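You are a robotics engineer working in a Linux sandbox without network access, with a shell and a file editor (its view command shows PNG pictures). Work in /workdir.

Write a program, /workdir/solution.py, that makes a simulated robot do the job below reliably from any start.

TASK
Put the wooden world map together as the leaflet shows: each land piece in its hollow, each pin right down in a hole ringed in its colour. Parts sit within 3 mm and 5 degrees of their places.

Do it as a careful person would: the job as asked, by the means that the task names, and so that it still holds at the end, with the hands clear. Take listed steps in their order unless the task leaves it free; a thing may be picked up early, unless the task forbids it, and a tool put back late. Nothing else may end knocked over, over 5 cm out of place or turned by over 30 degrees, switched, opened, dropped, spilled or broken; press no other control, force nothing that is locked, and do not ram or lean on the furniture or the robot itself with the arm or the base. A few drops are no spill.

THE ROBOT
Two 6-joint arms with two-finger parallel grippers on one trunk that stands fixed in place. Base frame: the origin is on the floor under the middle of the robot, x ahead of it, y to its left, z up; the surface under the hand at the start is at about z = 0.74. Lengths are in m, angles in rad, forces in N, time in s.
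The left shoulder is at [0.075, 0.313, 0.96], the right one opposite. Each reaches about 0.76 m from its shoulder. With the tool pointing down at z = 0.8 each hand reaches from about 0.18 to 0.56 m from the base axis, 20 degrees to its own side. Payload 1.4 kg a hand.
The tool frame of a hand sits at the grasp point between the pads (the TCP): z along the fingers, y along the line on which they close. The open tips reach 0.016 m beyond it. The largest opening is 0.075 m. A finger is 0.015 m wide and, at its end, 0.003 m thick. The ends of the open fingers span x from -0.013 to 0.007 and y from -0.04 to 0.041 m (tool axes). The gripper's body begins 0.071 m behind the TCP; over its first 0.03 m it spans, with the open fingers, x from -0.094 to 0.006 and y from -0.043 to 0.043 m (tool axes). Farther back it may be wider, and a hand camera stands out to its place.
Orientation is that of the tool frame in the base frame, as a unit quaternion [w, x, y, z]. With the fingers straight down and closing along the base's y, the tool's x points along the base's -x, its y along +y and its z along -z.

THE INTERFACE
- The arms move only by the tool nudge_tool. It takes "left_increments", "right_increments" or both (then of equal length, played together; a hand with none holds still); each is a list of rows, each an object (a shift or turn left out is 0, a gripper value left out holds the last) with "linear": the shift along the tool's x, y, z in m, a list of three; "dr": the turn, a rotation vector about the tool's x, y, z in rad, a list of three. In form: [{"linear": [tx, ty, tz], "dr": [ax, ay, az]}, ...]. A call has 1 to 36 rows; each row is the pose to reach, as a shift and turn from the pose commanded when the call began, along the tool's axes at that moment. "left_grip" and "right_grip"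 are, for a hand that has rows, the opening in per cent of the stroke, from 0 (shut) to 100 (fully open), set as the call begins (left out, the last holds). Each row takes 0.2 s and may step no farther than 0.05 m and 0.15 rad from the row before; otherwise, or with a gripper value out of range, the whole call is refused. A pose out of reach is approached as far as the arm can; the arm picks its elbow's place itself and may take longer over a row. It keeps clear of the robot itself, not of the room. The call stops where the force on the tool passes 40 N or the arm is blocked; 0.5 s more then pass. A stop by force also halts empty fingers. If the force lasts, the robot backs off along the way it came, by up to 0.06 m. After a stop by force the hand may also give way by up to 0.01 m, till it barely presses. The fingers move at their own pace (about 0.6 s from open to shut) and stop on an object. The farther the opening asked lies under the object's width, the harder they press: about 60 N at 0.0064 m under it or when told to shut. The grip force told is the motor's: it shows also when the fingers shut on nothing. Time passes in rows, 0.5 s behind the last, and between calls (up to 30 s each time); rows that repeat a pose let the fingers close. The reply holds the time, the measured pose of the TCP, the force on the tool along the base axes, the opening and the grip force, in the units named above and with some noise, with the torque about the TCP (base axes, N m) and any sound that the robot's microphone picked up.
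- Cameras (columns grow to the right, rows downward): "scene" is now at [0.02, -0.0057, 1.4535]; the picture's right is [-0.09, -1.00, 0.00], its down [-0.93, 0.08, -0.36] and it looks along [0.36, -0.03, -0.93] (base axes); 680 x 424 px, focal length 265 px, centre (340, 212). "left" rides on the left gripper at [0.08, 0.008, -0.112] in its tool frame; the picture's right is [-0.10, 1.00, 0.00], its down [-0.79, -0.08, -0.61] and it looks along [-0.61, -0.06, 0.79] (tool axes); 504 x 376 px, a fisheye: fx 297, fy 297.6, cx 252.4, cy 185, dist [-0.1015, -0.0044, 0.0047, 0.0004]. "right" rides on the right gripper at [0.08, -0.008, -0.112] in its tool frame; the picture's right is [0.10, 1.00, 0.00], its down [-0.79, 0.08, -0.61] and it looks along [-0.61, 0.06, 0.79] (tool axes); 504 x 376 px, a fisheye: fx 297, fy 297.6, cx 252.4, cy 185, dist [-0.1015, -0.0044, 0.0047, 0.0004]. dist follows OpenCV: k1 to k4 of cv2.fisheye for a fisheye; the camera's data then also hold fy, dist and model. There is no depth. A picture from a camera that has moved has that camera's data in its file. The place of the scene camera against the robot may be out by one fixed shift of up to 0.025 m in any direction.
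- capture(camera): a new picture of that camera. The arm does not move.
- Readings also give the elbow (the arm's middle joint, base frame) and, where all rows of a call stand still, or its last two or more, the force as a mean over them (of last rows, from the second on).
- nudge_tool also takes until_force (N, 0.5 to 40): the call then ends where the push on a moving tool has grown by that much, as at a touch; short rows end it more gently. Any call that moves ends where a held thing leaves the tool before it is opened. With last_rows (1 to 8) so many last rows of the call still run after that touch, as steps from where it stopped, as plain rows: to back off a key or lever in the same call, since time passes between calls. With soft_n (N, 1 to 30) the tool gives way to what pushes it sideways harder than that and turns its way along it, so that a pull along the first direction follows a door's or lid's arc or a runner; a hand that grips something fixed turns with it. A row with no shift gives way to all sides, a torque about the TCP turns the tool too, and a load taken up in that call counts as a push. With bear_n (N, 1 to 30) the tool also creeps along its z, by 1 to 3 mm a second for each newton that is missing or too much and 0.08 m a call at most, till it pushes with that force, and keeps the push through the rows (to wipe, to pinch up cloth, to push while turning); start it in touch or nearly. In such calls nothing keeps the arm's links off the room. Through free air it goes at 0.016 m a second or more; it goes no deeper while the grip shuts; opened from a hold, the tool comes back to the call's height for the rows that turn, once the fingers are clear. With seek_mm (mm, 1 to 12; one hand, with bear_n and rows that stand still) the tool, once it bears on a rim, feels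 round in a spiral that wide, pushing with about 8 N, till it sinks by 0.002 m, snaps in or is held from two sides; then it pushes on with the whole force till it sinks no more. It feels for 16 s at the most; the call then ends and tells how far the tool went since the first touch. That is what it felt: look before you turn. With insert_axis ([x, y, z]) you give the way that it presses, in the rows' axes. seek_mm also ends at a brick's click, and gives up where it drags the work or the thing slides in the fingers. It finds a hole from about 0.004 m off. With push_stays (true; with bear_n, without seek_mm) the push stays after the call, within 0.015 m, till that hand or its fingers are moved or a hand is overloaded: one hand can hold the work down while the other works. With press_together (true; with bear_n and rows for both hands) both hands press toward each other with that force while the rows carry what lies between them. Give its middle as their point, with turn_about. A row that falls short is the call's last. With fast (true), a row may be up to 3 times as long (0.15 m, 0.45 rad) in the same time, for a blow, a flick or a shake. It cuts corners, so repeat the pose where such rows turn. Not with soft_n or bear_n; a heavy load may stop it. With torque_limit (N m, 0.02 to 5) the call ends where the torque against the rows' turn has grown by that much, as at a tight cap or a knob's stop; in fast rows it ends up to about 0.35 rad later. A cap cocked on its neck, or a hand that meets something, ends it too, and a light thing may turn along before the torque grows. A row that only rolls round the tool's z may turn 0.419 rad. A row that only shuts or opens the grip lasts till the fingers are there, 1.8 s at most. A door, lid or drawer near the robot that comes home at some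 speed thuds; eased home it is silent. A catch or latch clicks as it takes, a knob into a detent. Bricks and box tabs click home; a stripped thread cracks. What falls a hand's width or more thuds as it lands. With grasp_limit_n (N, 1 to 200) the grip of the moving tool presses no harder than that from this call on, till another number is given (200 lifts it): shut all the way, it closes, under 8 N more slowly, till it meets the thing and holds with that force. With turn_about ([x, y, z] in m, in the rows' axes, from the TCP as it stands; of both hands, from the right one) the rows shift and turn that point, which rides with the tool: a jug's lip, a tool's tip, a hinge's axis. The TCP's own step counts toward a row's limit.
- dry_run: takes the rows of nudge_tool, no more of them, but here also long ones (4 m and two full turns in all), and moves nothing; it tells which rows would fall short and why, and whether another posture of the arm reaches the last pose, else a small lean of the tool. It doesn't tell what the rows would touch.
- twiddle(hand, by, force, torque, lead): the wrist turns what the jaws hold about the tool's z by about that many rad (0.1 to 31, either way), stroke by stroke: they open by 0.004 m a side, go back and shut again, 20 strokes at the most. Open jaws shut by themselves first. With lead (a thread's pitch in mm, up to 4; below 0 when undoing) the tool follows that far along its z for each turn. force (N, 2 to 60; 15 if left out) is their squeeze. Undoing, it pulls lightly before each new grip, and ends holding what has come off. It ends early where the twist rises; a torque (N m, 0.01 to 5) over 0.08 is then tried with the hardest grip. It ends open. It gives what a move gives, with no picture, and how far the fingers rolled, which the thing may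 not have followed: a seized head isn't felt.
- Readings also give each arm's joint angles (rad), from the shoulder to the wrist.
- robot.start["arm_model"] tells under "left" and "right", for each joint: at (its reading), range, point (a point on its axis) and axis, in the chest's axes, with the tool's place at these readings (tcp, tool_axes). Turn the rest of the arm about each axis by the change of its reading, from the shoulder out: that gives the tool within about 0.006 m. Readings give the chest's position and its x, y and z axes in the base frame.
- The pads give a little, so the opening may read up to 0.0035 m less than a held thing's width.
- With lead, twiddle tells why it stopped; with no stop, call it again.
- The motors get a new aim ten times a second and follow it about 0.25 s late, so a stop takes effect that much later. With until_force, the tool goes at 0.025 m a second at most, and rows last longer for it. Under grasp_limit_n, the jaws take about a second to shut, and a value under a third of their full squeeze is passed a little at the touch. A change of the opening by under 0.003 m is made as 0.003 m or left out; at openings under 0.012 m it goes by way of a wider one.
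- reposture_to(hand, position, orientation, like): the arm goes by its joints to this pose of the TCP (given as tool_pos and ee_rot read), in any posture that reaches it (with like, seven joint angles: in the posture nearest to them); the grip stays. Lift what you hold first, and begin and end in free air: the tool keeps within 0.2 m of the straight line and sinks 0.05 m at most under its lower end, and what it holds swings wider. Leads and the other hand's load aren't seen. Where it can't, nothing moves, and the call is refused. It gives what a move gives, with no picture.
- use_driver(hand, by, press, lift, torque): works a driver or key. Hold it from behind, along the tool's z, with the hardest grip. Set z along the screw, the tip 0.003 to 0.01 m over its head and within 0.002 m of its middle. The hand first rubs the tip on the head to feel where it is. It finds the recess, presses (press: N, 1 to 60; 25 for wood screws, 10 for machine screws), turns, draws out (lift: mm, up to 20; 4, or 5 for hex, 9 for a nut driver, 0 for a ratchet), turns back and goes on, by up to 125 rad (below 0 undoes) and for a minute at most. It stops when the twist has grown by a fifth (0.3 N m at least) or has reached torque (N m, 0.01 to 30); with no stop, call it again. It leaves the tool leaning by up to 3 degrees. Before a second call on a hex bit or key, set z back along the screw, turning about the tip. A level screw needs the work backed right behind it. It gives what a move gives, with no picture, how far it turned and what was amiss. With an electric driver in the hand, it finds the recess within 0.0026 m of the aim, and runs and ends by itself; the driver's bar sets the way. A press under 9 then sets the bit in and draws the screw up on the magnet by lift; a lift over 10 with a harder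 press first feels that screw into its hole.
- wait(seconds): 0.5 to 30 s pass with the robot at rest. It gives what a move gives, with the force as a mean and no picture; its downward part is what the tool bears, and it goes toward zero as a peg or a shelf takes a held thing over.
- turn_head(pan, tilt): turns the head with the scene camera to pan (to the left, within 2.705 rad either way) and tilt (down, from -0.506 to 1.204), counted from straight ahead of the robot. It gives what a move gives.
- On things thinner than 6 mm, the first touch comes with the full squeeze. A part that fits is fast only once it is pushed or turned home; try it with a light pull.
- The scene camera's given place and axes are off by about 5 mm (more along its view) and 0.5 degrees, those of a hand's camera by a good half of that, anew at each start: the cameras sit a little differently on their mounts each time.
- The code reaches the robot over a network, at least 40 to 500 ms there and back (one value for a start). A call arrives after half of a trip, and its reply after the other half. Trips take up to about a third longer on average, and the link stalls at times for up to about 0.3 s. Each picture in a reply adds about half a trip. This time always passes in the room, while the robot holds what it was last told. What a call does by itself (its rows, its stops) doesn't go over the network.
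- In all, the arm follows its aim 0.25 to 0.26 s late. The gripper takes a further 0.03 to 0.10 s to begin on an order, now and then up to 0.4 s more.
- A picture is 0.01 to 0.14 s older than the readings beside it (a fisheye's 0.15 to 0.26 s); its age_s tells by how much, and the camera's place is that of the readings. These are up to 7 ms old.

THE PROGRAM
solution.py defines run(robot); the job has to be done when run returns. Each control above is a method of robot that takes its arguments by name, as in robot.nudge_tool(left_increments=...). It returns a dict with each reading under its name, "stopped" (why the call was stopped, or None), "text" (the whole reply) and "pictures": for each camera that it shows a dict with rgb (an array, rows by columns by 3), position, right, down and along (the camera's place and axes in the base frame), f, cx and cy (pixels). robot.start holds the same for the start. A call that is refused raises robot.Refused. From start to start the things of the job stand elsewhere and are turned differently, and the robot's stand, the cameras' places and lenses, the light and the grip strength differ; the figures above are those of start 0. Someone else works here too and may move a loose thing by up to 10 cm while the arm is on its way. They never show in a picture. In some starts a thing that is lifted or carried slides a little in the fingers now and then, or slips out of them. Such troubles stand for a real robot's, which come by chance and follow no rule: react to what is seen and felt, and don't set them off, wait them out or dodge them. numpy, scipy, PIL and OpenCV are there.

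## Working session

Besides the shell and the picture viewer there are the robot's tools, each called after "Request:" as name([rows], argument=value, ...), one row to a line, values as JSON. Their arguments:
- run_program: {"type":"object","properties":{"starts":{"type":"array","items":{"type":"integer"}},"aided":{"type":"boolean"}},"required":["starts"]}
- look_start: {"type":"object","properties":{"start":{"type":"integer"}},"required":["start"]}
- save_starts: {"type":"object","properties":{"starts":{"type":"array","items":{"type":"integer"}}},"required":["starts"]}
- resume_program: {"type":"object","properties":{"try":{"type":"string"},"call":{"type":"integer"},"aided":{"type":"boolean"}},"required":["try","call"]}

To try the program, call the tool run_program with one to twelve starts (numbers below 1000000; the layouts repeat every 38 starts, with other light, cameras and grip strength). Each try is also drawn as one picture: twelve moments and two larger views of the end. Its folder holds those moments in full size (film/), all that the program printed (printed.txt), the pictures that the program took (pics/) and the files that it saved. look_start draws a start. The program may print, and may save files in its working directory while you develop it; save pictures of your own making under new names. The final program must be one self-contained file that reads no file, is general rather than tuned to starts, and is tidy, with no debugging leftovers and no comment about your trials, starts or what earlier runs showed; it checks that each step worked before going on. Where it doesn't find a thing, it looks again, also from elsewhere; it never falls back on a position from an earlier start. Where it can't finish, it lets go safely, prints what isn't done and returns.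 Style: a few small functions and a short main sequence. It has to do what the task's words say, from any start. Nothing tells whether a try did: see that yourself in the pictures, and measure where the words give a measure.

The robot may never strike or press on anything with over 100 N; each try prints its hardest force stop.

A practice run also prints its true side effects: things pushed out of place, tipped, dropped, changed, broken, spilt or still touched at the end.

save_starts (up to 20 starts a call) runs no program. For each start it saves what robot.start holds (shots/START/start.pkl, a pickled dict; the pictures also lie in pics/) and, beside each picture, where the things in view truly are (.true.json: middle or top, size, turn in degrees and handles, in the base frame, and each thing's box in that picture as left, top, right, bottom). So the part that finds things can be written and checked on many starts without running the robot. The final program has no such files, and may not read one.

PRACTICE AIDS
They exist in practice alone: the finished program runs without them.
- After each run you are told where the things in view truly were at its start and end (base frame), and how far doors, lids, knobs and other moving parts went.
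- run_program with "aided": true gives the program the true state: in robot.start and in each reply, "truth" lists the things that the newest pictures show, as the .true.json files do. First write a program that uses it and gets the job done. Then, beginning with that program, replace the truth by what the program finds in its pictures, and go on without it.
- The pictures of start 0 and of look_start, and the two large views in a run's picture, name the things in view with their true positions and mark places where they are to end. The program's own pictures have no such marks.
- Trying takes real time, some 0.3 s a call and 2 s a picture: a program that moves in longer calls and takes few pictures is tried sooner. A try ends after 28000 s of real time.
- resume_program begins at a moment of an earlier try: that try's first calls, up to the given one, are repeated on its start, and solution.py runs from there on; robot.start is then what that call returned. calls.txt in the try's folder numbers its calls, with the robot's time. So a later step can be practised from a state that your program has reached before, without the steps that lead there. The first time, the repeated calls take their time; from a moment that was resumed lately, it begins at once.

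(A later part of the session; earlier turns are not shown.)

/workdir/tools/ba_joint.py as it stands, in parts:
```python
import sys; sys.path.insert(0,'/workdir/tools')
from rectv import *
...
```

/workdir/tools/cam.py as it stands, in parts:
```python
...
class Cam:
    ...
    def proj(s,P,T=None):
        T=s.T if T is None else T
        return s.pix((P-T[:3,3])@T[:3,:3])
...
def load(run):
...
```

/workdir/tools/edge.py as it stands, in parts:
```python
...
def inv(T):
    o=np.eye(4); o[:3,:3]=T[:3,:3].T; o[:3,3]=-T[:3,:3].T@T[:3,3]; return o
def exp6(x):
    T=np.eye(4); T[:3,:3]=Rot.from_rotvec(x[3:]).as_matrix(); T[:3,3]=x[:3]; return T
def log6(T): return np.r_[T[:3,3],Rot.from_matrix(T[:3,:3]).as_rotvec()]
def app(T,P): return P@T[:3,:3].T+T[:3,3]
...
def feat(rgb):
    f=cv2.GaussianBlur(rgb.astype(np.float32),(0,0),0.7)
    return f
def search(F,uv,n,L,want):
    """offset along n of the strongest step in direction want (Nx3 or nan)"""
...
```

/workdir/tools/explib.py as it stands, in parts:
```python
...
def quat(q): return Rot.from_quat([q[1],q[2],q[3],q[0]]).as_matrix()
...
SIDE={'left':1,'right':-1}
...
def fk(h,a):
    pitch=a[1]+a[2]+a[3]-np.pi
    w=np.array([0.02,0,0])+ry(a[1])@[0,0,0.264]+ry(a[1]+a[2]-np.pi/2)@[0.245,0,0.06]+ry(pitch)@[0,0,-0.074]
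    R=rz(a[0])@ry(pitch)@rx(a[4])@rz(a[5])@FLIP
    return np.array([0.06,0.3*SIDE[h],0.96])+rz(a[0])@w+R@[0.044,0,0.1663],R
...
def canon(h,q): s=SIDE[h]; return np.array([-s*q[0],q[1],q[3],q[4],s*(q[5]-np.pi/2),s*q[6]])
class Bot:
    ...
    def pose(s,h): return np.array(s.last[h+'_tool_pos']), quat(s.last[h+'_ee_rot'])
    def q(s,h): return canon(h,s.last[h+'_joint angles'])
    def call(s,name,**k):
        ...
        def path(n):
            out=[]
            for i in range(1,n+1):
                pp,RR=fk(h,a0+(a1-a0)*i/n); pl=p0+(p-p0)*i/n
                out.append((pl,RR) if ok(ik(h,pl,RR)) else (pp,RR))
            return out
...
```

View /workdir/v/m.png

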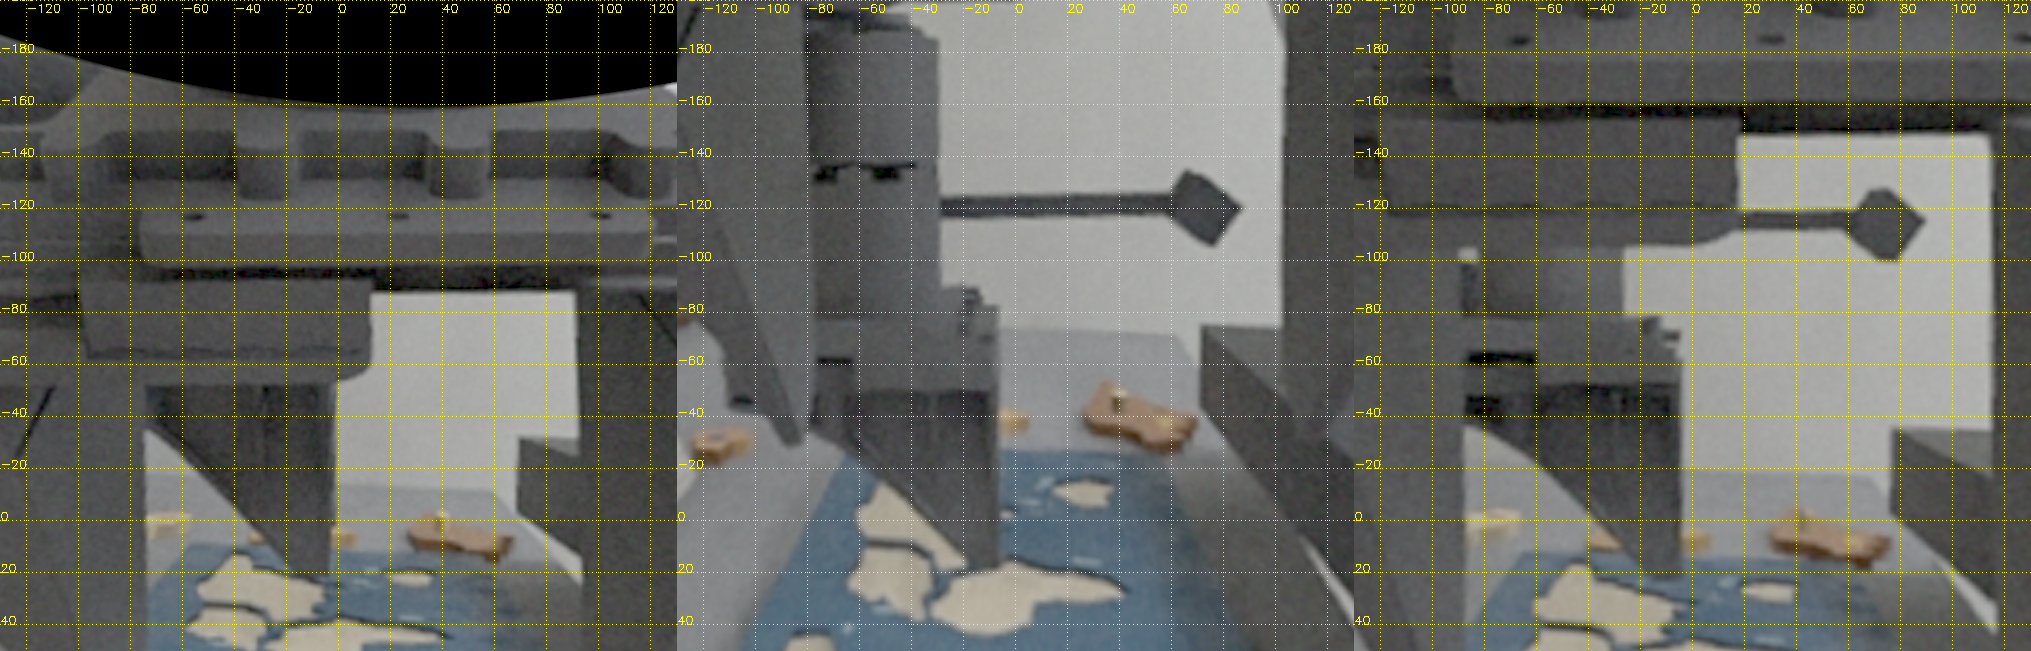

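```bash
cd /workdir && cat > /tmp/a.py <<'E'
import sys; sys.path.insert(0,'/workdir/tools')
from explib import *
from edge import *
from cam import *
V=load('008')
def TT(p,R): T=np.eye(4);T[:3,:3]=R;T[:3,3]=p;return T
out=[]
for i in (3,6,9,12):
    c,cam,rd,tr,cmd=V[i]
    s=3.5
    x0,y0,w,h=(120,115,260,200)
    im=cv2.resize(cam.rgb[y0:y0+h,x0:x0+w,::-1],None,fx=s,fy=s,interpolation=cv2.INTER_CUBIC)
    im=np.clip(255*(im/150.)**0.8,0,255).astype('uint8')
    for x in range(x0,x0+w,20): im[::6,int((x-x0+.5)*s)]=(0,255,255); cv2.putText(im,str(x),(int((x-x0)*s),12),0,.4,(0,255,255))
    for y in range(120,y0+h,20): im[int((y-y0+.5)*s),::6]=(0,255,255); cv2.putText(im,str(y),(0,int((y-y0)*s)),0,.4,(0,255,255))
    Tt=TT(*fk(c,canon(c,rd[c+'_joint angles'])))
    print(c,(inv(Tt)@cam.T)[:3].round(4).tolist(),cam.f,cam.c,cam.k,rd[c+'_width'])
    W=rd[c+'_width']/2
    for sg in (1,-1):
        P=np.array([[.006,sg*W,-.06],[.006,sg*W,.016],[-.006,sg*W,.016],[-.075,sg*W,-.045]])
        for a,b in zip(P,P[1:]):
            uv=cam.proj(app(Tt,np.linspace(a,b,12)))
            for u in uv: cv2.circle(im,(int((u[0]-x0+.5)*s),int((u[1]-y0+.5)*s)),1,(0,0,255),-1)
    out.append(im)
cv2.imwrite('v/m.png',np.vstack([np.hstack(out[:2]),np.hstack(out[2:])]))
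E
python /tmp/a.py
```

```text
left [[-0.0986, -0.7875, -0.6084, 0.082], [0.9951, -0.0782, -0.0601, 0.0078], [-0.0002, -0.6113, 0.7914, -0.1118]] [297.  297.6] [252.4 185. ] [-0.1015 -0.0044  0.0047  0.0004] 0.075
left [[-0.0983, -0.7861, -0.6103, 0.0816], [0.9952, -0.0773, -0.0607, 0.0077], [0.0006, -0.6133, 0.7899, -0.112]] [297.  297.6] [252.4 185. ] [-0.1015 -0.0044  0.0047  0.0004] 0.015
right [[0.0961, -0.7872, -0.6091, 0.081], [0.9954, 0.0757, 0.0591, -0.0084], [-0.0004, -0.612, 0.7909, -0.1108]] [297.  297.6] [252.4 185. ] [-0.1015 -0.0044  0.0047  0.0004] 0.075
right [[0.0957, -0.7873, -0.6092, 0.081], [0.9954, 0.0754, 0.059, -0.0085], [-0.0005, -0.612, 0.7909, -0.1108]] [297.  297.6] [252.4 185. ] [-0.1015 -0.0044  0.0047  0.0004] 0.015
```

View /workdir/v/m.png

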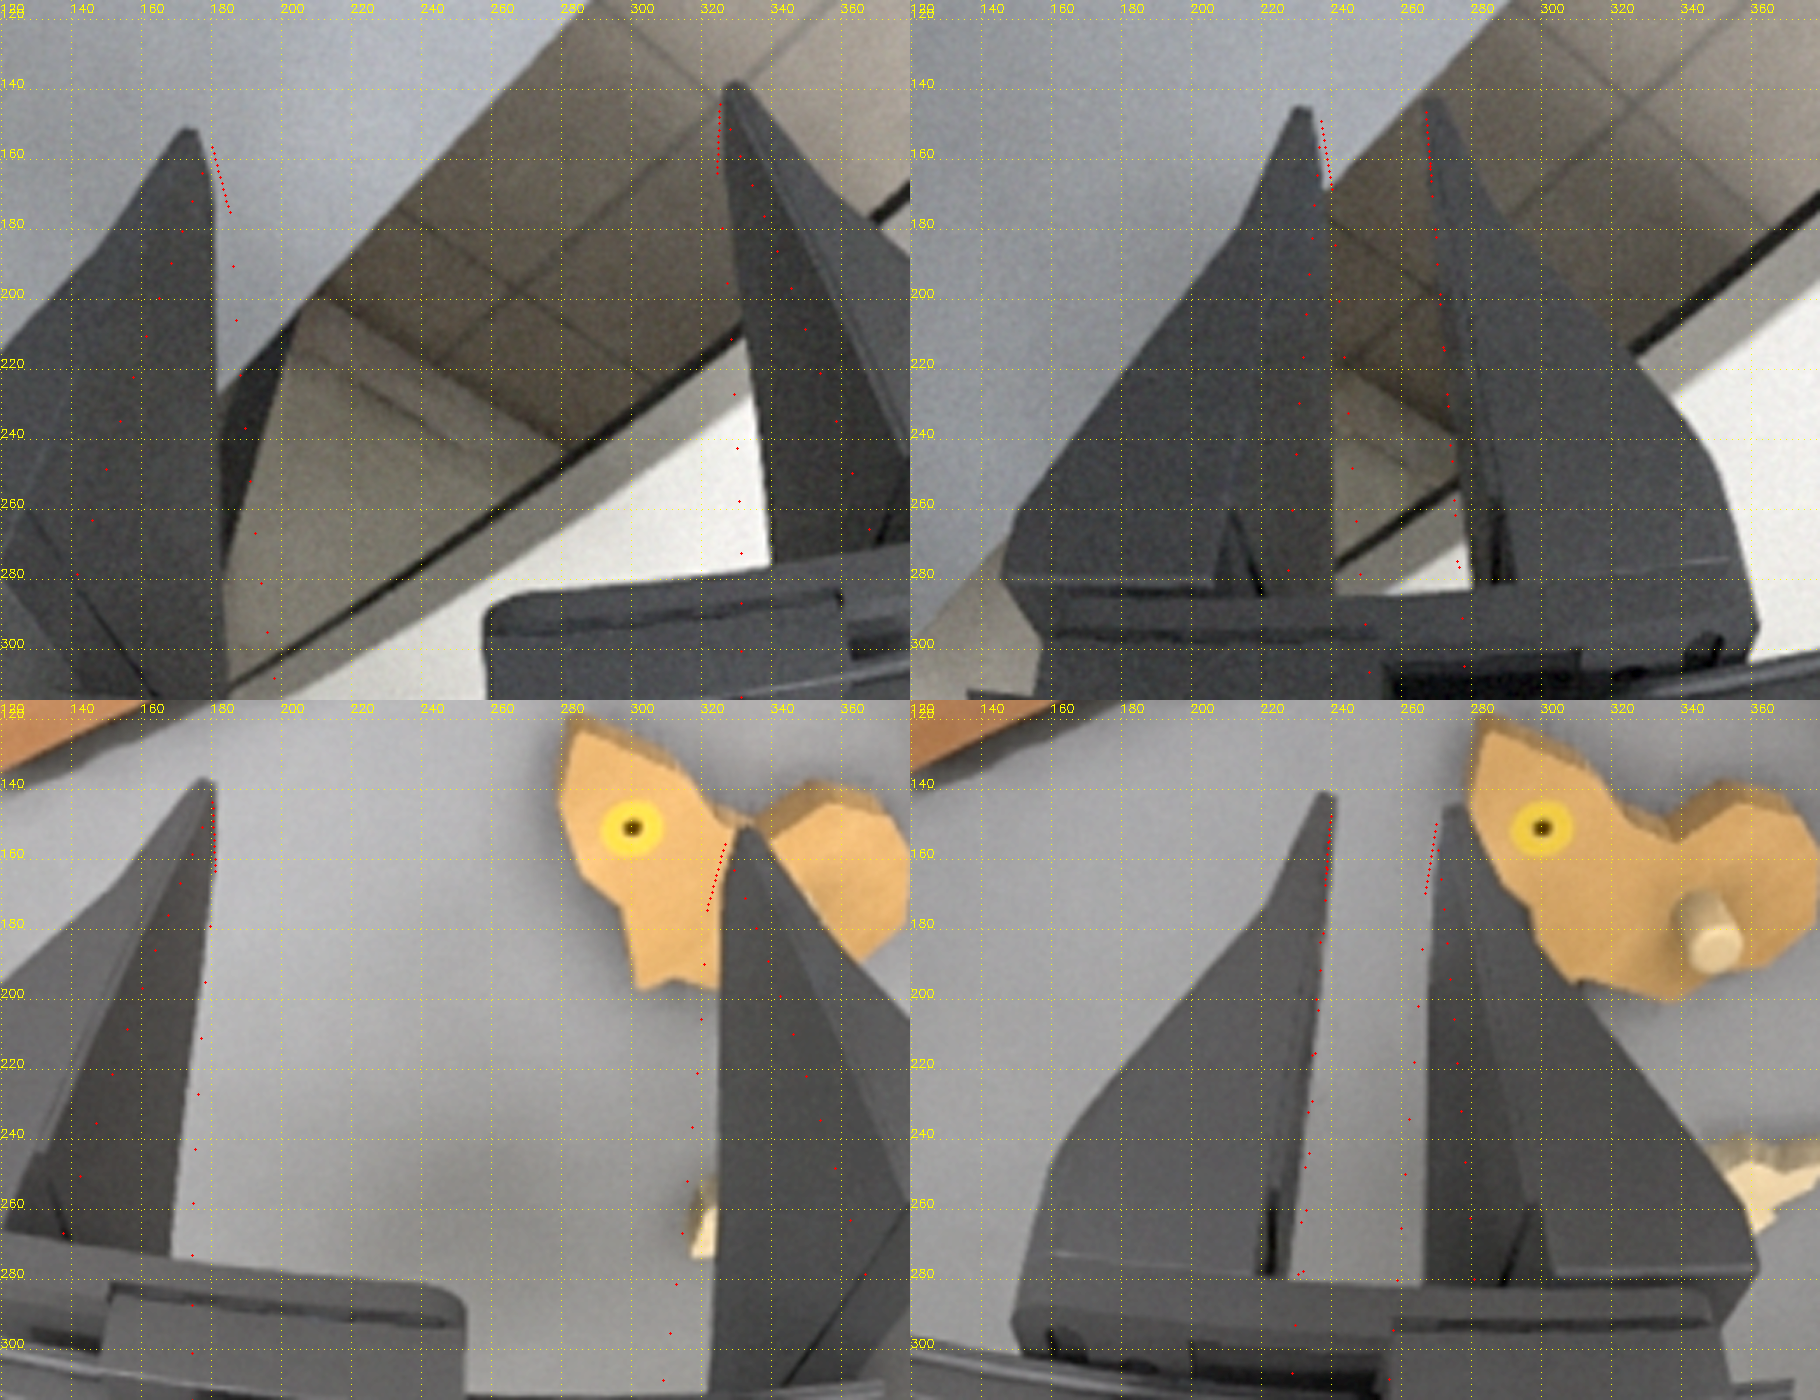

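```bash
cd /workdir && cat > /tmp/a.py <<'E'
import sys; sys.path.insert(0,'/workdir/tools')
from explib import *
from edge import *
from cam import *
import glob
def TT(p,R): T=np.eye(4);T[:3,:3]=R;T[:3,3]=p;return T
st,log=pickle.load(open('runs/008_start37/log.pkl','rb'))
for name,k,out,cmd in log[:32]:
    if 'left_tool_pos' in out: print(name,out['time_s'],out['left_tool_pos'],out['left_ee_rot'],out['left_joint angles'],out['left_width'],out['chest position'])
    for c,p in out.get('pictures',{}).items(): print('   ',c,{a:b for a,b in p.items() if a not in('rgb','dist')})
for run in ('005','006','008'):
  V=load(run)
  for h in SIDE:
    A=[inv(TT(np.array(rd[h+'_tool_pos']),quat(rd[h+'_ee_rot'])))@cam.T for c,cam,rd,tr,cmd in V if c==h]
    Bq=[inv(TT(*fk(h,canon(h,rd[h+'_joint angles']))))@cam.T for c,cam,rd,tr,cmd in V if c==h]
    for X in (A,Bq):
        L=np.array([log6(x) for x in X]); print(run,h,len(X),(L.mean(0)*1000).round(1),(L.std(0)*1000).round(2))
E
python /tmp/a.py
```

```text
nudge_tool 2.4 [0.2816, 0.4322, 0.9909] [-0.001, 0.001, 1.0, 0.006] [-0.454, 0.089, 0.0, 1.688, 1.36, 1.583, -0.456] 0.075 [-0.0, 0.0, 0.9598]
nudge_tool 4.2 [0.2514, 0.4986, 0.95] [-0.001, -0.342, 0.94, 0.001] [-0.787, 0.188, 0.0, 1.737, 1.218, 1.574, -0.091] 0.075 [-0.0, 0.0, 0.9598]
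nudge_tool 5.6 [0.2509, 0.5506, 0.8516] [0.0, -0.344, 0.939, 0.003] [-0.892, 0.428, 0.0, 1.827, 0.883, 1.576, -0.188] 0.075 [-0.0, 0.0, 0.9598]
nudge_tool 7.0 [0.2508, 0.5504, 0.8515] [0.0, -0.344, 0.939, 0.003] [-0.89, 0.428, 0.0, 1.827, 0.883, 1.576, -0.188] 0.075 [-0.0, 0.0, 0.9598]
    left {'position': array([0.1837, 0.5028, 0.9631]), 'right': array([-0.5673,  0.8234,  0.0062]), 'down': array([0.6529, 0.4451, 0.6129]), 'along': array([ 0.5019,  0.3518, -0.7902]), 'f': 297.0, 'cx': 252.4, 'cy': 185.0, 'fy': 297.6, 'model': 'fisheye', 'age_s': 0.162}
nudge_tool 8.6 [0.2503, 0.5495, 0.8495] [0.001, -0.343, 0.939, 0.001] [-0.894, 0.428, 0.0, 1.836, 0.876, 1.571, -0.19] 0.053 [-0.0, 0.0, 0.9598]
    left {'position': array([0.1828, 0.5026, 0.9614]), 'right': array([-0.5678,  0.8231,  0.0015]), 'down': array([0.65  , 0.4472, 0.6145]), 'along': array([ 0.5052,  0.3499, -0.7889]), 'f': 297.0, 'cx': 252.4, 'cy': 185.0, 'fy': 297.6, 'model': 'fisheye', 'age_s': 0.188}
nudge_tool 10.2 [0.2502, 0.5494, 0.8496] [0.001, -0.343, 0.939, 0.001] [-0.894, 0.428, 0.0, 1.836, 0.876, 1.571, -0.19] 0.034 [-0.0, 0.0, 0.9598]
    left {'position': array([0.1828, 0.5025, 0.9614]), 'right': array([-0.568 ,  0.823 ,  0.0019]), 'down': array([0.6503, 0.4473, 0.6141]), 'along': array([ 0.5046,  0.35  , -0.7892]), 'f': 297.0, 'cx': 252.4, 'cy': 185.0, 'fy': 297.6, 'model': 'fisheye', 'age_s': 0.17}
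nudge_tool 11.8 [0.2503, 0.5493, 0.8495] [0.001, -0.343, 0.939, 0.001] [-0.892, 0.428, 0.0, 1.836, 0.876, 1.573, -0.19] 0.015 [-0.0, 0.0, 0.9598]
    left {'position': array([0.1829, 0.5024, 0.9614]), 'right': array([-0.5676,  0.8233,  0.0019]), 'down': array([0.6506, 0.447 , 0.614 ]), 'along': array([ 0.5046,  0.3498, -0.7893]), 'f': 297.0, 'cx': 252.4, 'cy': 185.0, 'fy': 297.6, 'model': 'fisheye', 'age_s': 0.162}
nudge_tool 13.5 [0.2501, 0.5495, 0.8496] [0.001, -0.343, 0.939, 0.001] [-0.894, 0.428, 0.0, 1.836, 0.876, 1.573, -0.192] 0.0 [-0.0, 0.0, 0.9598]
    left {'position': array([0.1827, 0.5026, 0.9614]), 'right': array([-0.5675,  0.8234,  0.0019]), 'down': array([0.6507, 0.447 , 0.6139]), 'along': array([ 0.5046,  0.3497, -0.7894]), 'f': 297.0, 'cx': 252.4, 'cy': 185.0, 'fy': 297.6, 'model': 'fisheye', 'age_s': 0.188}
nudge_tool 15.4 [0.2501, 0.5496, 0.8496] [0.001, -0.343, 0.939, 0.001] [-0.894, 0.428, 0.0, 1.836, 0.876, 1.573, -0.192] 0.0747 [-0.0, 0.0, 0.9598]
    left {'position': array([0.1826, 0.5027, 0.9614]), 'right': array([-0.567 ,  0.8237,  0.002 ]), 'down': array([0.6508, 0.4465, 0.6141]), 'along': array([ 0.5049,  0.3495, -0.7892]), 'f': 297.0, 'cx': 252.4, 'cy': 185.0, 'fy': 297.6, 'model': 'fisheye', 'age_s': 0.169}
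nudge_tool 16.8 [0.2487, 0.5005, 0.9479] [-0.002, -0.343, 0.939, -0.001] [-0.799, 0.19, 0.0, 1.745, 1.211, 1.571, -0.099] 0.0747 [-0.0, 0.0, 0.9598]
nudge_tool 18.6 [0.2487, 0.5006, 0.9477] [-0.002, -0.343, 0.939, -0.002] [-0.801, 0.19, 0.0, 1.745, 1.211, 1.571, -0.099] 0.0747 [-0.0, 0.0, 0.9598]
nudge_tool 19.9 [0.2487, 0.5006, 0.9477] [-0.002, -0.343, 0.939, -0.002] [-0.801, 0.19, 0.0, 1.745, 1.211, 1.571, -0.099] 0.0747 [-0.0, 0.0, 0.9598]
    right {'position': array([ 0.1836, -0.5031,  0.9624]), 'right': array([ 0.5644,  0.8255, -0.0017]), 'down': array([ 0.6555, -0.447 ,  0.6087]), 'along': array([ 0.5017, -0.3447, -0.7934]), 'f': 297.0, 'cx': 252.4, 'cy': 185.0, 'fy': 297.6, 'model': 'fisheye', 'age_s': 0.19}
nudge_tool 21.6 [0.2487, 0.5006, 0.9477] [-0.002, -0.343, 0.939, -0.002] [-0.801, 0.19, 0.0, 1.745, 1.211, 1.571, -0.099] 0.0747 [-0.0, 0.0, 0.9598]
    right {'position': array([ 0.1836, -0.5031,  0.9624]), 'right': array([ 0.5646,  0.8254, -0.0016]), 'down': array([ 0.6554, -0.4472,  0.6087]), 'along': array([ 0.5016, -0.3448, -0.7934]), 'f': 297.0, 'cx': 252.4, 'cy': 185.0, 'fy': 297.6, 'model': 'fisheye', 'age_s': 0.173}
nudge_tool 23.2 [0.2487, 0.5006, 0.9477] [-0.002, -0.343, 0.939, -0.002] [-0.801, 0.19, 0.0, 1.745, 1.211, 1.571, -0.099] 0.0747 [-0.0, 0.0, 0.9598]
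    right {'position': array([ 0.1835, -0.5032,  0.9624]), 'right': array([ 0.5647,  0.8253, -0.0016]), 'down': array([ 0.6553, -0.4473,  0.6087]), 'along': array([ 0.5016, -0.3448, -0.7934]), 'f': 297.0, 'cx': 252.4, 'cy': 185.0, 'fy': 297.6, 'model': 'fisheye', 'age_s': 0.175}
nudge_tool 24.8 [0.2487, 0.5006, 0.9477] [-0.002, -0.343, 0.939, -0.002] [-0.801, 0.19, 0.0, 1.745, 1.211, 1.571, -0.099] 0.0747 [-0.0, 0.0, 0.9598]
    right {'position': array([ 0.1835, -0.5032,  0.9624]), 'right': array([ 0.5648,  0.8253, -0.0016]), 'down': array([ 0.6553, -0.4473,  0.6087]), 'along': array([ 0.5016, -0.3448, -0.7934]), 'f': 297.0, 'cx': 252.4, 'cy': 185.0, 'fy': 297.6, 'model': 'fisheye', 'age_s': 0.2}
nudge_tool 26.4 [0.2487, 0.5006, 0.9477] [-0.002, -0.343, 0.939, -0.002] [-0.801, 0.19, 0.0, 1.745, 1.211, 1.571, -0.099] 0.0747 [-0.0, 0.0, 0.9598]
    right {'position': array([ 0.1835, -0.5032,  0.9624]), 'right': array([ 0.5648,  0.8253, -0.0016]), 'down': array([ 0.6553, -0.4473,  0.6087]), 'along': array([ 0.5016, -0.3448, -0.7934]), 'f': 297.0, 'cx': 252.4, 'cy': 185.0, 'fy': 297.6, 'model': 'fisheye', 'age_s': 0.193}
nudge_tool 28.3 [0.2487, 0.5006, 0.9477] [-0.002, -0.343, 0.939, -0.002] [-0.801, 0.19, 0.0, 1.745, 1.211, 1.571, -0.099] 0.0747 [-0.0, 0.0, 0.9598]
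    right {'position': array([ 0.1835, -0.5032,  0.9624]), 'right': array([ 0.5648,  0.8253, -0.0016]), 'down': array([ 0.6553, -0.4473,  0.6087]), 'along': array([ 0.5016, -0.3448, -0.7934]), 'f': 297.0, 'cx': 252.4, 'cy': 185.0, 'fy': 297.6, 'model': 'fisheye', 'age_s': 0.174}
nudge_tool 29.7 [0.2487, 0.5006, 0.9477] [-0.002, -0.343, 0.939, -0.002] [-0.801, 0.19, 0.0, 1.745, 1.211, 1.571, -0.099] 0.0747 [-0.0, 0.0, 0.9598]
nudge_tool 33.3 [0.2485, 0.5008, 0.9477] [-0.002, -0.344, 0.939, -0.002] [-0.801, 0.19, 0.0, 1.745, 1.211, 1.571, -0.099] 0.0747 [-0.0, 0.0, 0.9598]
nudge_tool 37.9 [0.3281, 0.1007, 0.8612] [0.191, 0.677, 0.685, -0.19] [0.511, 0.173, 0.0, 2.149, 0.527, 1.103, -0.977] 0.0747 [-0.0, 0.0, 0.9598]
005 left 34 [  79.5    7.4 -109.3 -495.8 -546.5 1602.1] [0.15 0.21 0.22 1.57 1.62 1.04]
005 left 34 [  79.6    7.4 -109.3 -496.2 -546.6 1602.1] [0.26 0.17 0.27 1.39 1.4  1.01]
005 right 37 [  81.    -8.3 -110.5 -533.2 -483.1 1415.8] [0.23 0.2  0.25 1.55 1.17 0.94]
005 right 37 [  81.    -8.2 -110.5 -533.3 -482.8 1415.9] [0.28 0.29 0.28 1.75 1.22 1.05]
006 left 28 [  81.5    7.6 -111.8 -497.2 -547.  1599.9] [0.34 0.17 0.15 1.14 1.02 0.81]
006 left 28 [  81.5    7.6 -111.8 -497.3 -546.8 1600.3] [0.36 0.17 0.28 1.23 1.07 0.92]
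006 right 28 [  80.5   -8.3 -109.8 -533.8 -483.6 1413.9] [0.28 0.21 0.19 0.94 1.18 0.72]
006 right 28 [  80.5   -8.3 -109.9 -534.  -483.2 1414.1] [0.28 0.22 0.24 0.82 1.01 1.03]
008 left 22 [  81.5    7.6 -111.8 -496.5 -547.6 1602. ] [0.12 0.16 0.18 0.89 0.9  0.92]
008 left 22 [  81.5    7.6 -111.8 -496.5 -548.  1602.3] [0.25 0.2  0.21 0.85 0.94 0.98]
008 right 7 [  80.9   -8.1 -110.9 -532.5 -484.3 1416.7] [0.07 0.1  0.17 0.23 0.46 0.5 ]
008 right 7 [  81.1   -8.4 -110.7 -533.4 -483.9 1417. ] [0.06 0.16 0.17 0.08 0.03 0.69]
```

```bash
cd /workdir && cat > tools/ba_finger.py <<'E'
import sys; sys.path.insert(0,'/workdir/tools')
from explib import *
from edge import *
from cam import *
from scipy.optimize import least_squares
def TT(p,R): T=np.eye(4);T[:3,:3]=R;T[:3,3]=p;return T
F0=np.array([[6,24,-35],[6,6,-3],[6,3,17],[6,0,17],[-4,0,17],[-50,2,-22]])/1000.
NS=[14,8,1,4,14]
def samples(F,W):
    P=[];D=[]
    for sg in (1,-1):
        G=F*[1,sg,1]+[0,sg*W,0]
        for a,b,n in zip(G,G[1:],NS):
            s=(np.arange(n)+0.5)/n if n>1 else np.array([.5]); s=0.5+(s-0.5)*0.85
            P.append(a+(b-a)*s[:,None]); D.append(np.tile(sg*(b-a)/np.linalg.norm(b-a),(n,1)))
    return np.vstack(P),np.vstack(D)
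def meas(cam,M,F,W,L):
    P,D=samples(F,W); uv=cam.proj(P,M); t=cam.proj(P+1e-4*D,M)-uv; n=np.c_[t[:,1],-t[:,0]]*SG; n/=np.linalg.norm(n,axis=1)[:,None]
    d,sc=search(feat(cam.rgb),uv,n,L,np.tile([.4,.4,.4],(len(P),1)))
    return uv+n*d[:,None],n,sc>0.06
SG=-1
if __name__=='__main__':
    V=[v for v in load('008')[3:15] if v[2][v[0]+'_width']>0.01]
    M0={c:inv(TT(np.array(rd[c+'_tool_pos']),quat(rd[c+'_ee_rot'])))@cam.T for c,cam,rd,tr,cmd in V}
    x=np.zeros(18+12)
    def un(x): return F0+x[:18].reshape(6,3),{'left':M0['left']@exp6(x[18:24]),'right':M0['right']@exp6(x[24:30])}
    for L in (8,6,4,3,2,2):
        F,M=un(x); ms=[meas(cam,M[c],F,rd[c+'_width']/2,L) for c,cam,rd,tr,cmd in V]
        def res(x):
            F,M=un(x); r=[]
            for (c,cam,rd,tr,cmd),(q,n,k) in zip(V,ms):
                r.append((((cam.proj(samples(F,rd[c+'_width']/2)[0],M[c])-q)*n).sum(1))[k])
            return np.r_[np.concatenate(r),x[:18]/0.01,(x[18:].reshape(2,6)/[.003,.003,.003,.005,.005,.005]).ravel()]
        r=least_squares(res,x,loss='soft_l1',f_scale=0.3,x_scale=0.001); x=r.x
        print(L,np.median(abs(r.fun[:-30])),len(r.fun))
    F,M=un(x); print(F*1000,x[18:]*1000)
    out=[]
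    for i in (0,3,5,8):
        c,cam,rd,tr,cmd=V[i]; s=3.5; x0,y0,w,h=(120,115,260,160)
        im=cv2.resize(cam.rgb[y0:y0+h,x0:x0+w,::-1],None,fx=s,fy=s,interpolation=cv2.INTER_CUBIC)
        im=np.clip(255*(im/150.)**0.8,0,255).astype('uint8')
        for u in cam.proj(samples(F,rd[c+'_width']/2)[0],M[c]): cv2.circle(im,(int((u[0]-x0+.5)*s),int((u[1]-y0+.5)*s)),1,(0,0,255),-1)
        out.append(im)
    cv2.imwrite('v/m.png',np.vstack([np.hstack(out[:2]),np.hstack(out[2:])]))
    E={h:[] for h in SIDE}
    for s in range(38):
        st=pickle.load(open(f'shots/{s}/start.pkl','rb'))
        for h in SIDE:
            cam=Cam(st['pictures'][h]); Mg=inv(TT(np.array(st[h+'_tool_pos']),quat(st[h+'_ee_rot'])))@cam.T; W=st[h+'_width']/2
            y=np.zeros(6)
            for L in (10,8,5,3,2):
                q,n,k=meas(cam,Mg@exp6(y),F,W,L); P=samples(F,W)[0]
                r=least_squares(lambda y:np.r_[(((cam.proj(P,Mg@exp6(y))-q)*n).sum(1))[k],0.3*y/[.004,.004,.004,.006,.006,.006]],y,loss='soft_l1',f_scale=0.3,x_scale=0.001); y=r.x
            Mf=Mg@exp6(y); d=log6(Mg@inv(Mf))
            E[h].append(np.r_[d*1000,Mf[:3,3]*1000,Mg[:3,3]*1000]); print(s,h,k.sum(),np.median(abs(r.fun[:-6])).round(2),E[h][-1].round(1))
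    for h in SIDE: print(h,np.median(E[h],0).round(2),np.std(E[h],0).round(2))
E
python tools/ba_finger.py
```

```text
8 0.13785517921258883 787
6 0.10807451133050838 784
4 0.09658143256645746 776
3 0.09424325568850983 771
2 0.09232189515721201 763
2 0.08784473701801443 766
[[  9.696   17.3596 -36.2377]
 [  9.5516   7.4535 -12.1336]
 [  9.4604   2.1942  17.9744]
 [  7.1753   0.1351  15.5997]
 [ -4.3296  -0.319   12.536 ]
 [-40.6247   1.7644 -28.2482]] [ 0.5653 -0.1714  2.9453  0.6851 -1.2857  2.0544 -1.8524  0.3134  0.3467 -0.935   6.1417  0.1734]
0 left 78 0.06 [  -2.5   -4.4    6.4    3.2    0.3    2.5   84.3   11.2 -118.2   81.8    7.4 -111.9]
0 right 64 0.11 [  -7.6   -2.     6.9    0.6   -9.5   -1.9   87.4   -6.4 -118.5   80.8   -8.5 -110.7]
1 left 77 0.08 [  -3.     1.6    4.7   -2.1    1.1    0.6   84.9    6.1 -116.7   81.8    7.6 -112.2]
1 right 68 0.09 [   2.1   -1.3   -2.2    2.9    2.9    1.2   79.4   -7.6 -108.2   81.2   -8.5 -110.6]
2 left 82 0.06 [  -5.4   -1.6    2.3    0.5   -5.3    1.7   86.4    8.8 -114.7   81.6    7.4 -112. ]
2 right 77 0.14 [   2.7   -6.5   -1.1    0.4   -0.7    2.2   78.6   -1.9 -109.2   81.4   -8.3 -110.3]
3 left 81 0.1 [  -2.9   -0.9   -0.2    5.2    2.5   -1.    84.7    7.3 -111.5   81.6    6.9 -111.9]
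3 right 74 0.12 [  -3.6   -1.7    2.     3.2    2.4   -5.3   84.9   -6.3 -112.1   81.    -8.1 -110.3]
4 left 75 0.07 [  -3.1   -1.7    3.5    0.7   -0.3    7.6   84.5    8.6 -115.3   81.4    7.7 -111.7]
4 right 76 0.11 [  -5.4    1.3    2.5   -0.9  -12.8   -3.2   85.1   -9.3 -114.    81.2   -8.4 -110.4]
5 left 70 0.12 [  -4.3   -1.3    1.3   19.   -15.5   10.5   84.1    6.  -114.5   81.5    7.7 -111.7]
5 right 75 0.11 [  -1.8   -0.    -2.7    4.5   -3.8    1.6   82.5   -8.9 -108.    81.1   -8.2 -110.4]
6 left 82 0.08 [  -3.4    1.8    2.4    4.4    1.4    2.1   85.3    5.1 -114.2   81.7    7.5 -111.8]
6 right 62 0.14 [   0.8    0.6   -2.5   -2.     4.    -2.4   80.9   -8.4 -107.8   81.2   -8.2 -110.6]
7 left 78 0.07 [  -2.5   -0.4   -0.     0.7    2.9   -0.1   84.4    8.1 -111.4   81.5    7.7 -111.7]
7 right 79 0.1 [  -3.3   -0.2    4.8    1.4   -8.6   -3.7   83.4   -8.1 -115.6   81.1   -8.4 -110.1]
8 left 79 0.07 [  -1.6   -0.4   -1.4    2.5    1.6   -1.5   83.     7.8 -110.4   81.2    7.5 -111.9]
8 right 72 0.13 [  -3.4    0.5    7.8   -1.3   -6.5   -1.8   83.8   -8.6 -118.9   81.2   -8.4 -110.5]
9 left 82 0.07 [  -0.2    2.9   -2.4    1.5    0.8    1.3   82.2    4.6 -109.2   81.9    7.8 -111.7]
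9 right 76 0.1 [   2.9   -2.1    0.8    1.2   -1.9    6.    77.9   -6.8 -111.4   81.1   -8.4 -110.5]
10 left 77 0.1 [   0.3   -0.8   -1.9   -2.6    0.9    1.9   81.3    8.5 -109.8   81.4    7.6 -111.8]
10 right 75 0.09 [  -4.5   -1.8    1.8   -1.8   -5.6    3.4   85.    -6.5 -112.6   81.2   -8.3 -110.3]
11 left 82 0.08 [   1.8   -0.5   -3.4    3.1    5.7    1.9   79.9    7.9 -108.    81.1    7.8 -111.9]
11 right 82 0.13 [  -3.4   -0.1   -1.2    1.7   -3.6    0.2   83.9   -8.4 -109.6   80.9   -8.3 -110.6]
12 left 81 0.07 [  -2.2   -0.5   -1.4    1.     1.2    1.6   83.9    7.7 -110.3   81.6    7.4 -111.9]
12 right 69 0.12 [  -1.6   -0.3   -2.6    3.7    1.2   -3.3   82.7   -8.3 -107.7   81.    -8.5 -110.4]
13 left 79 0.09 [  -2.6    2.3   -1.4   -2.9   -8.     6.1   83.3    5.  -110.8   81.6    7.5 -111.6]
13 right 75 0.1 [  -6.6   -2.9    8.3    4.    -0.3    1.1   87.6   -5.9 -118.9   81.    -8.3 -110.6]
14 left 78 0.08 [  -0.6   -1.2    6.1    0.4    0.3    8.    82.7    8.2 -117.3   82.1    7.7 -111.2]
14 right 77 0.08 [  -0.2    1.8   -0.3   -1.3    0.    -5.4   81.3   -9.5 -110.2   81.    -8.2 -110.6]
15 left 81 0.1 [   2.7   -0.7   -4.8   -1.2   -2.5    5.6   78.7    7.7 -107.    81.7    7.3 -111.7]
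15 right 69 0.13 [  -7.9    0.9    8.1   -3.2    2.5   -3.2   88.5   -8.4 -117.7   80.3   -8.2 -109.7]
16 left 78 0.06 [  -3.4    1.6   -1.6    3.7    3.7    4.1   85.     5.1 -110.2   81.1    7.5 -112. ]
16 right 79 0.08 [  -2.1    0.2    8.3    5.7    3.9   -5.5   83.6   -8.6 -118.5   81.1   -8.2 -110.6]
17 left 80 0.08 [  -7.    -1.3    9.9    3.2    7.6    1.3   87.3    8.3 -118.8   79.3    7.5 -109.5]
17 right 78 0.1 [   0.4    0.2    0.9   -5.     0.7    3.4   80.4   -8.2 -111.3   80.7   -8.2 -110.4]
18 left 80 0.09 [  -7.3   -2.5    3.5    3.    -2.7    4.9   88.5    9.2 -115.2   81.5    7.5 -111.4]
18 right 71 0.12 [  -2.9   -2.8    5.4    0.2    5.3   -1.3   84.4   -5.4 -115.6   80.9   -8.3 -110.7]
19 left 82 0.11 [   0.9   -0.     1.5    2.6    2.4    3.3   80.8    7.4 -113.1   81.5    7.9 -111.8]
19 right 80 0.09 [  -3.3   -0.3   -0.1   -0.9   -6.6   -2.4   83.3   -7.4 -111.1   80.7   -7.9 -110.6]
20 left 82 0.08 [  -1.9   -3.5    4.6    4.5   -1.6    2.4   83.1   10.3 -116.4   81.4    7.6 -111.6]
20 right 66 0.16 [  -1.8    0.4   -1.2    1.    -1.7    0.6   82.9   -9.1 -109.3   81.2   -8.6 -110.3]
21 left 82 0.13 [  -0.4   -1.1    2.5    0.2    6.1    0.9   82.5    8.6 -113.8   81.5    7.6 -111.8]
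21 right 76 0.08 [  -2.9   -0.    -0.    -0.    -0.    -3.4   83.7   -7.9 -110.5   80.8   -8.2 -110.5]
22 left 77 0.09 [   1.3   -0.1   -3.2    1.    -8.4    1.8   79.8    7.4 -109.    81.9    7.6 -111.5]
22 right 74 0.12 [  -5.3   -2.2    3.7    4.6   -2.3   -3.7   86.    -6.1 -114.5   81.    -8.1 -110.6]
23 left 76 0.22 [  -2.    -3.4    2.3    4.7   -2.1    7.    83.5   10.2 -114.2   81.7    8.  -111.6]
23 right 81 0.08 [  -1.2   -1.5   -0.2    3.8   -5.2    2.5   81.5   -7.4 -110.8   80.9   -8.3 -110.6]
24 left 75 0.09 [  -5.5   -1.     2.9   -5.5   -2.     1.6   86.9    9.  -114.8   81.7    7.5 -111.7]
24 right 76 0.13 [  -1.5   -4.9    3.5   -1.8   -3.2    4.1   82.2   -3.4 -114.2   81.1   -8.2 -110.4]
25 left 81 0.1 [  -0.7    2.3   -0.8    0.2   -1.8    3.7   82.2    5.1 -111.1   81.7    7.8 -111.8]
25 right 75 0.1 [  -1.5    2.4    0.5    2.2    1.1    1.6   82.6  -11.1 -111.    81.    -8.4 -110.6]
26 left 79 0.08 [  -3.4   -0.7    1.7    0.8   -2.5    5.2   84.6    7.8 -113.6   81.5    7.6 -111.7]
26 right 79 0.07 [  -0.9   -2.    -0.9    6.9   -4.4    1.1   81.4   -7.2 -109.7   81.    -8.4 -110.2]
27 left 76 0.09 [  -3.1    2.1    1.7    2.3    0.3    3.2   84.5    5.2 -113.5   81.4    7.8 -111.8]
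27 right 71 0.12 [  -4.5   -3.     5.     3.8   -4.6   -3.2   85.1   -5.2 -115.7   81.1   -8.  -110.3]
28 left 82 0.09 [  -4.5    2.5    3.    -2.7    0.4    0.4   85.9    5.3 -114.5   81.3    7.5 -111.6]
28 right 79 0.09 [   4.6    0.3   -4.3   -2.3   -1.3   -2.4   76.4   -8.2 -106.2   81.1   -8.3 -110.4]
29 left 80 0.07 [  -3.7   -4.4    3.4    9.7   -3.3   -1.7   84.8   11.3 -115.5   81.5    7.9 -111.6]
29 right 81 0.13 [  -2.    -2.8   -1.5   -1.9    0.9   -0.8   82.9   -5.6 -109.2   80.8   -8.6 -110.8]
30 left 82 0.06 [  -3.8   -1.8    1.8    1.5   -0.3   -1.6   85.2    9.1 -113.6   81.5    7.4 -111.7]
30 right 82 0.11 [  -4.3    0.9   -0.2    0.6   -1.8    1.3   84.9   -8.9 -110.6   80.8   -7.8 -110.6]
31 left 81 0.08 [  -0.7   -1.6    2.9    1.7   -1.2   -0.9   81.8    9.2 -114.5   81.3    7.7 -111.5]
31 right 81 0.09 [  -3.3   -4.6    8.5    2.8    0.4    0.2   84.6   -4.1 -119.    81.3   -8.4 -110.5]
32 left 55 0.33 [  -6.5   -2.8   10.3   72.1  -35.    27.3   83.6   -0.7 -125.2   81.3    7.8 -111.6]
32 right 77 0.12 [  -0.8    0.6    0.6   -2.5    0.8    6.    81.7   -9.1 -111.2   80.9   -8.3 -110.6]
33 left 79 0.1 [   1.7   -4.7   -1.2    5.9   -0.3    5.5   79.8   11.1 -110.9   81.4    7.5 -112.1]
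33 right 80 0.08 [   0.8   -2.1   -5.8    5.2   -3.2    4.4   80.    -7.3 -104.8   81.2   -8.6 -110.3]
34 left 75 0.08 [  -3.4   -1.3    6.4    2.5    2.5   -6.2   85.2    9.  -117.9   81.5    7.5 -111.7]
34 right 63 0.1 [  -2.6   -3.2   -0.2    3.    -1.7    0.9   83.2   -5.6 -110.7   80.8   -8.4 -110.8]
35 left 67 0.1 [   4.9   -2.2   -4.8    0.7   -3.6   -0.2   76.5    9.8 -107.3   81.8    7.7 -111.8]
35 right 79 0.12 [  -2.6   -2.     2.3   -0.4   -4.7   -2.    82.9   -5.8 -113.3   80.9   -8.1 -110.6]
36 left 74 0.07 [  -2.6   -3.1   -1.8    2.8    2.9    5.1   84.5   10.1 -109.7   81.5    7.8 -111.7]
36 right 82 0.1 [  -0.9   -2.9   -0.9    6.6   -0.8    4.2   81.8   -6.2 -109.7   81.    -8.1 -110.6]
37 left 74 0.12 [   1.5   -0.6   -2.4    2.2   -2.9    0.    79.7    7.7 -109.9   81.5    7.4 -112.1]
37 right 74 0.1 [   0.8    1.     0.5    4.2   -1.5    1.4   80.    -9.8 -111.1   81.    -8.3 -110.5]
left [  -2.56   -0.93    1.68    1.95   -0.      1.87   83.99    7.99 -113.56   81.5     7.58 -111.72] [ 2.69  1.95  3.59 11.86  6.89  5.1   2.48  2.29  3.64  0.41  0.19  0.4 ]
right [  -2.02   -0.8     0.5     1.1    -1.59    0.22   82.93   -7.49 -111.09   81.02   -8.28 -110.52] [2.74 1.95 3.69 2.91 3.84 3.13 2.56 1.84 3.71 0.2  0.18 0.2 ]
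```

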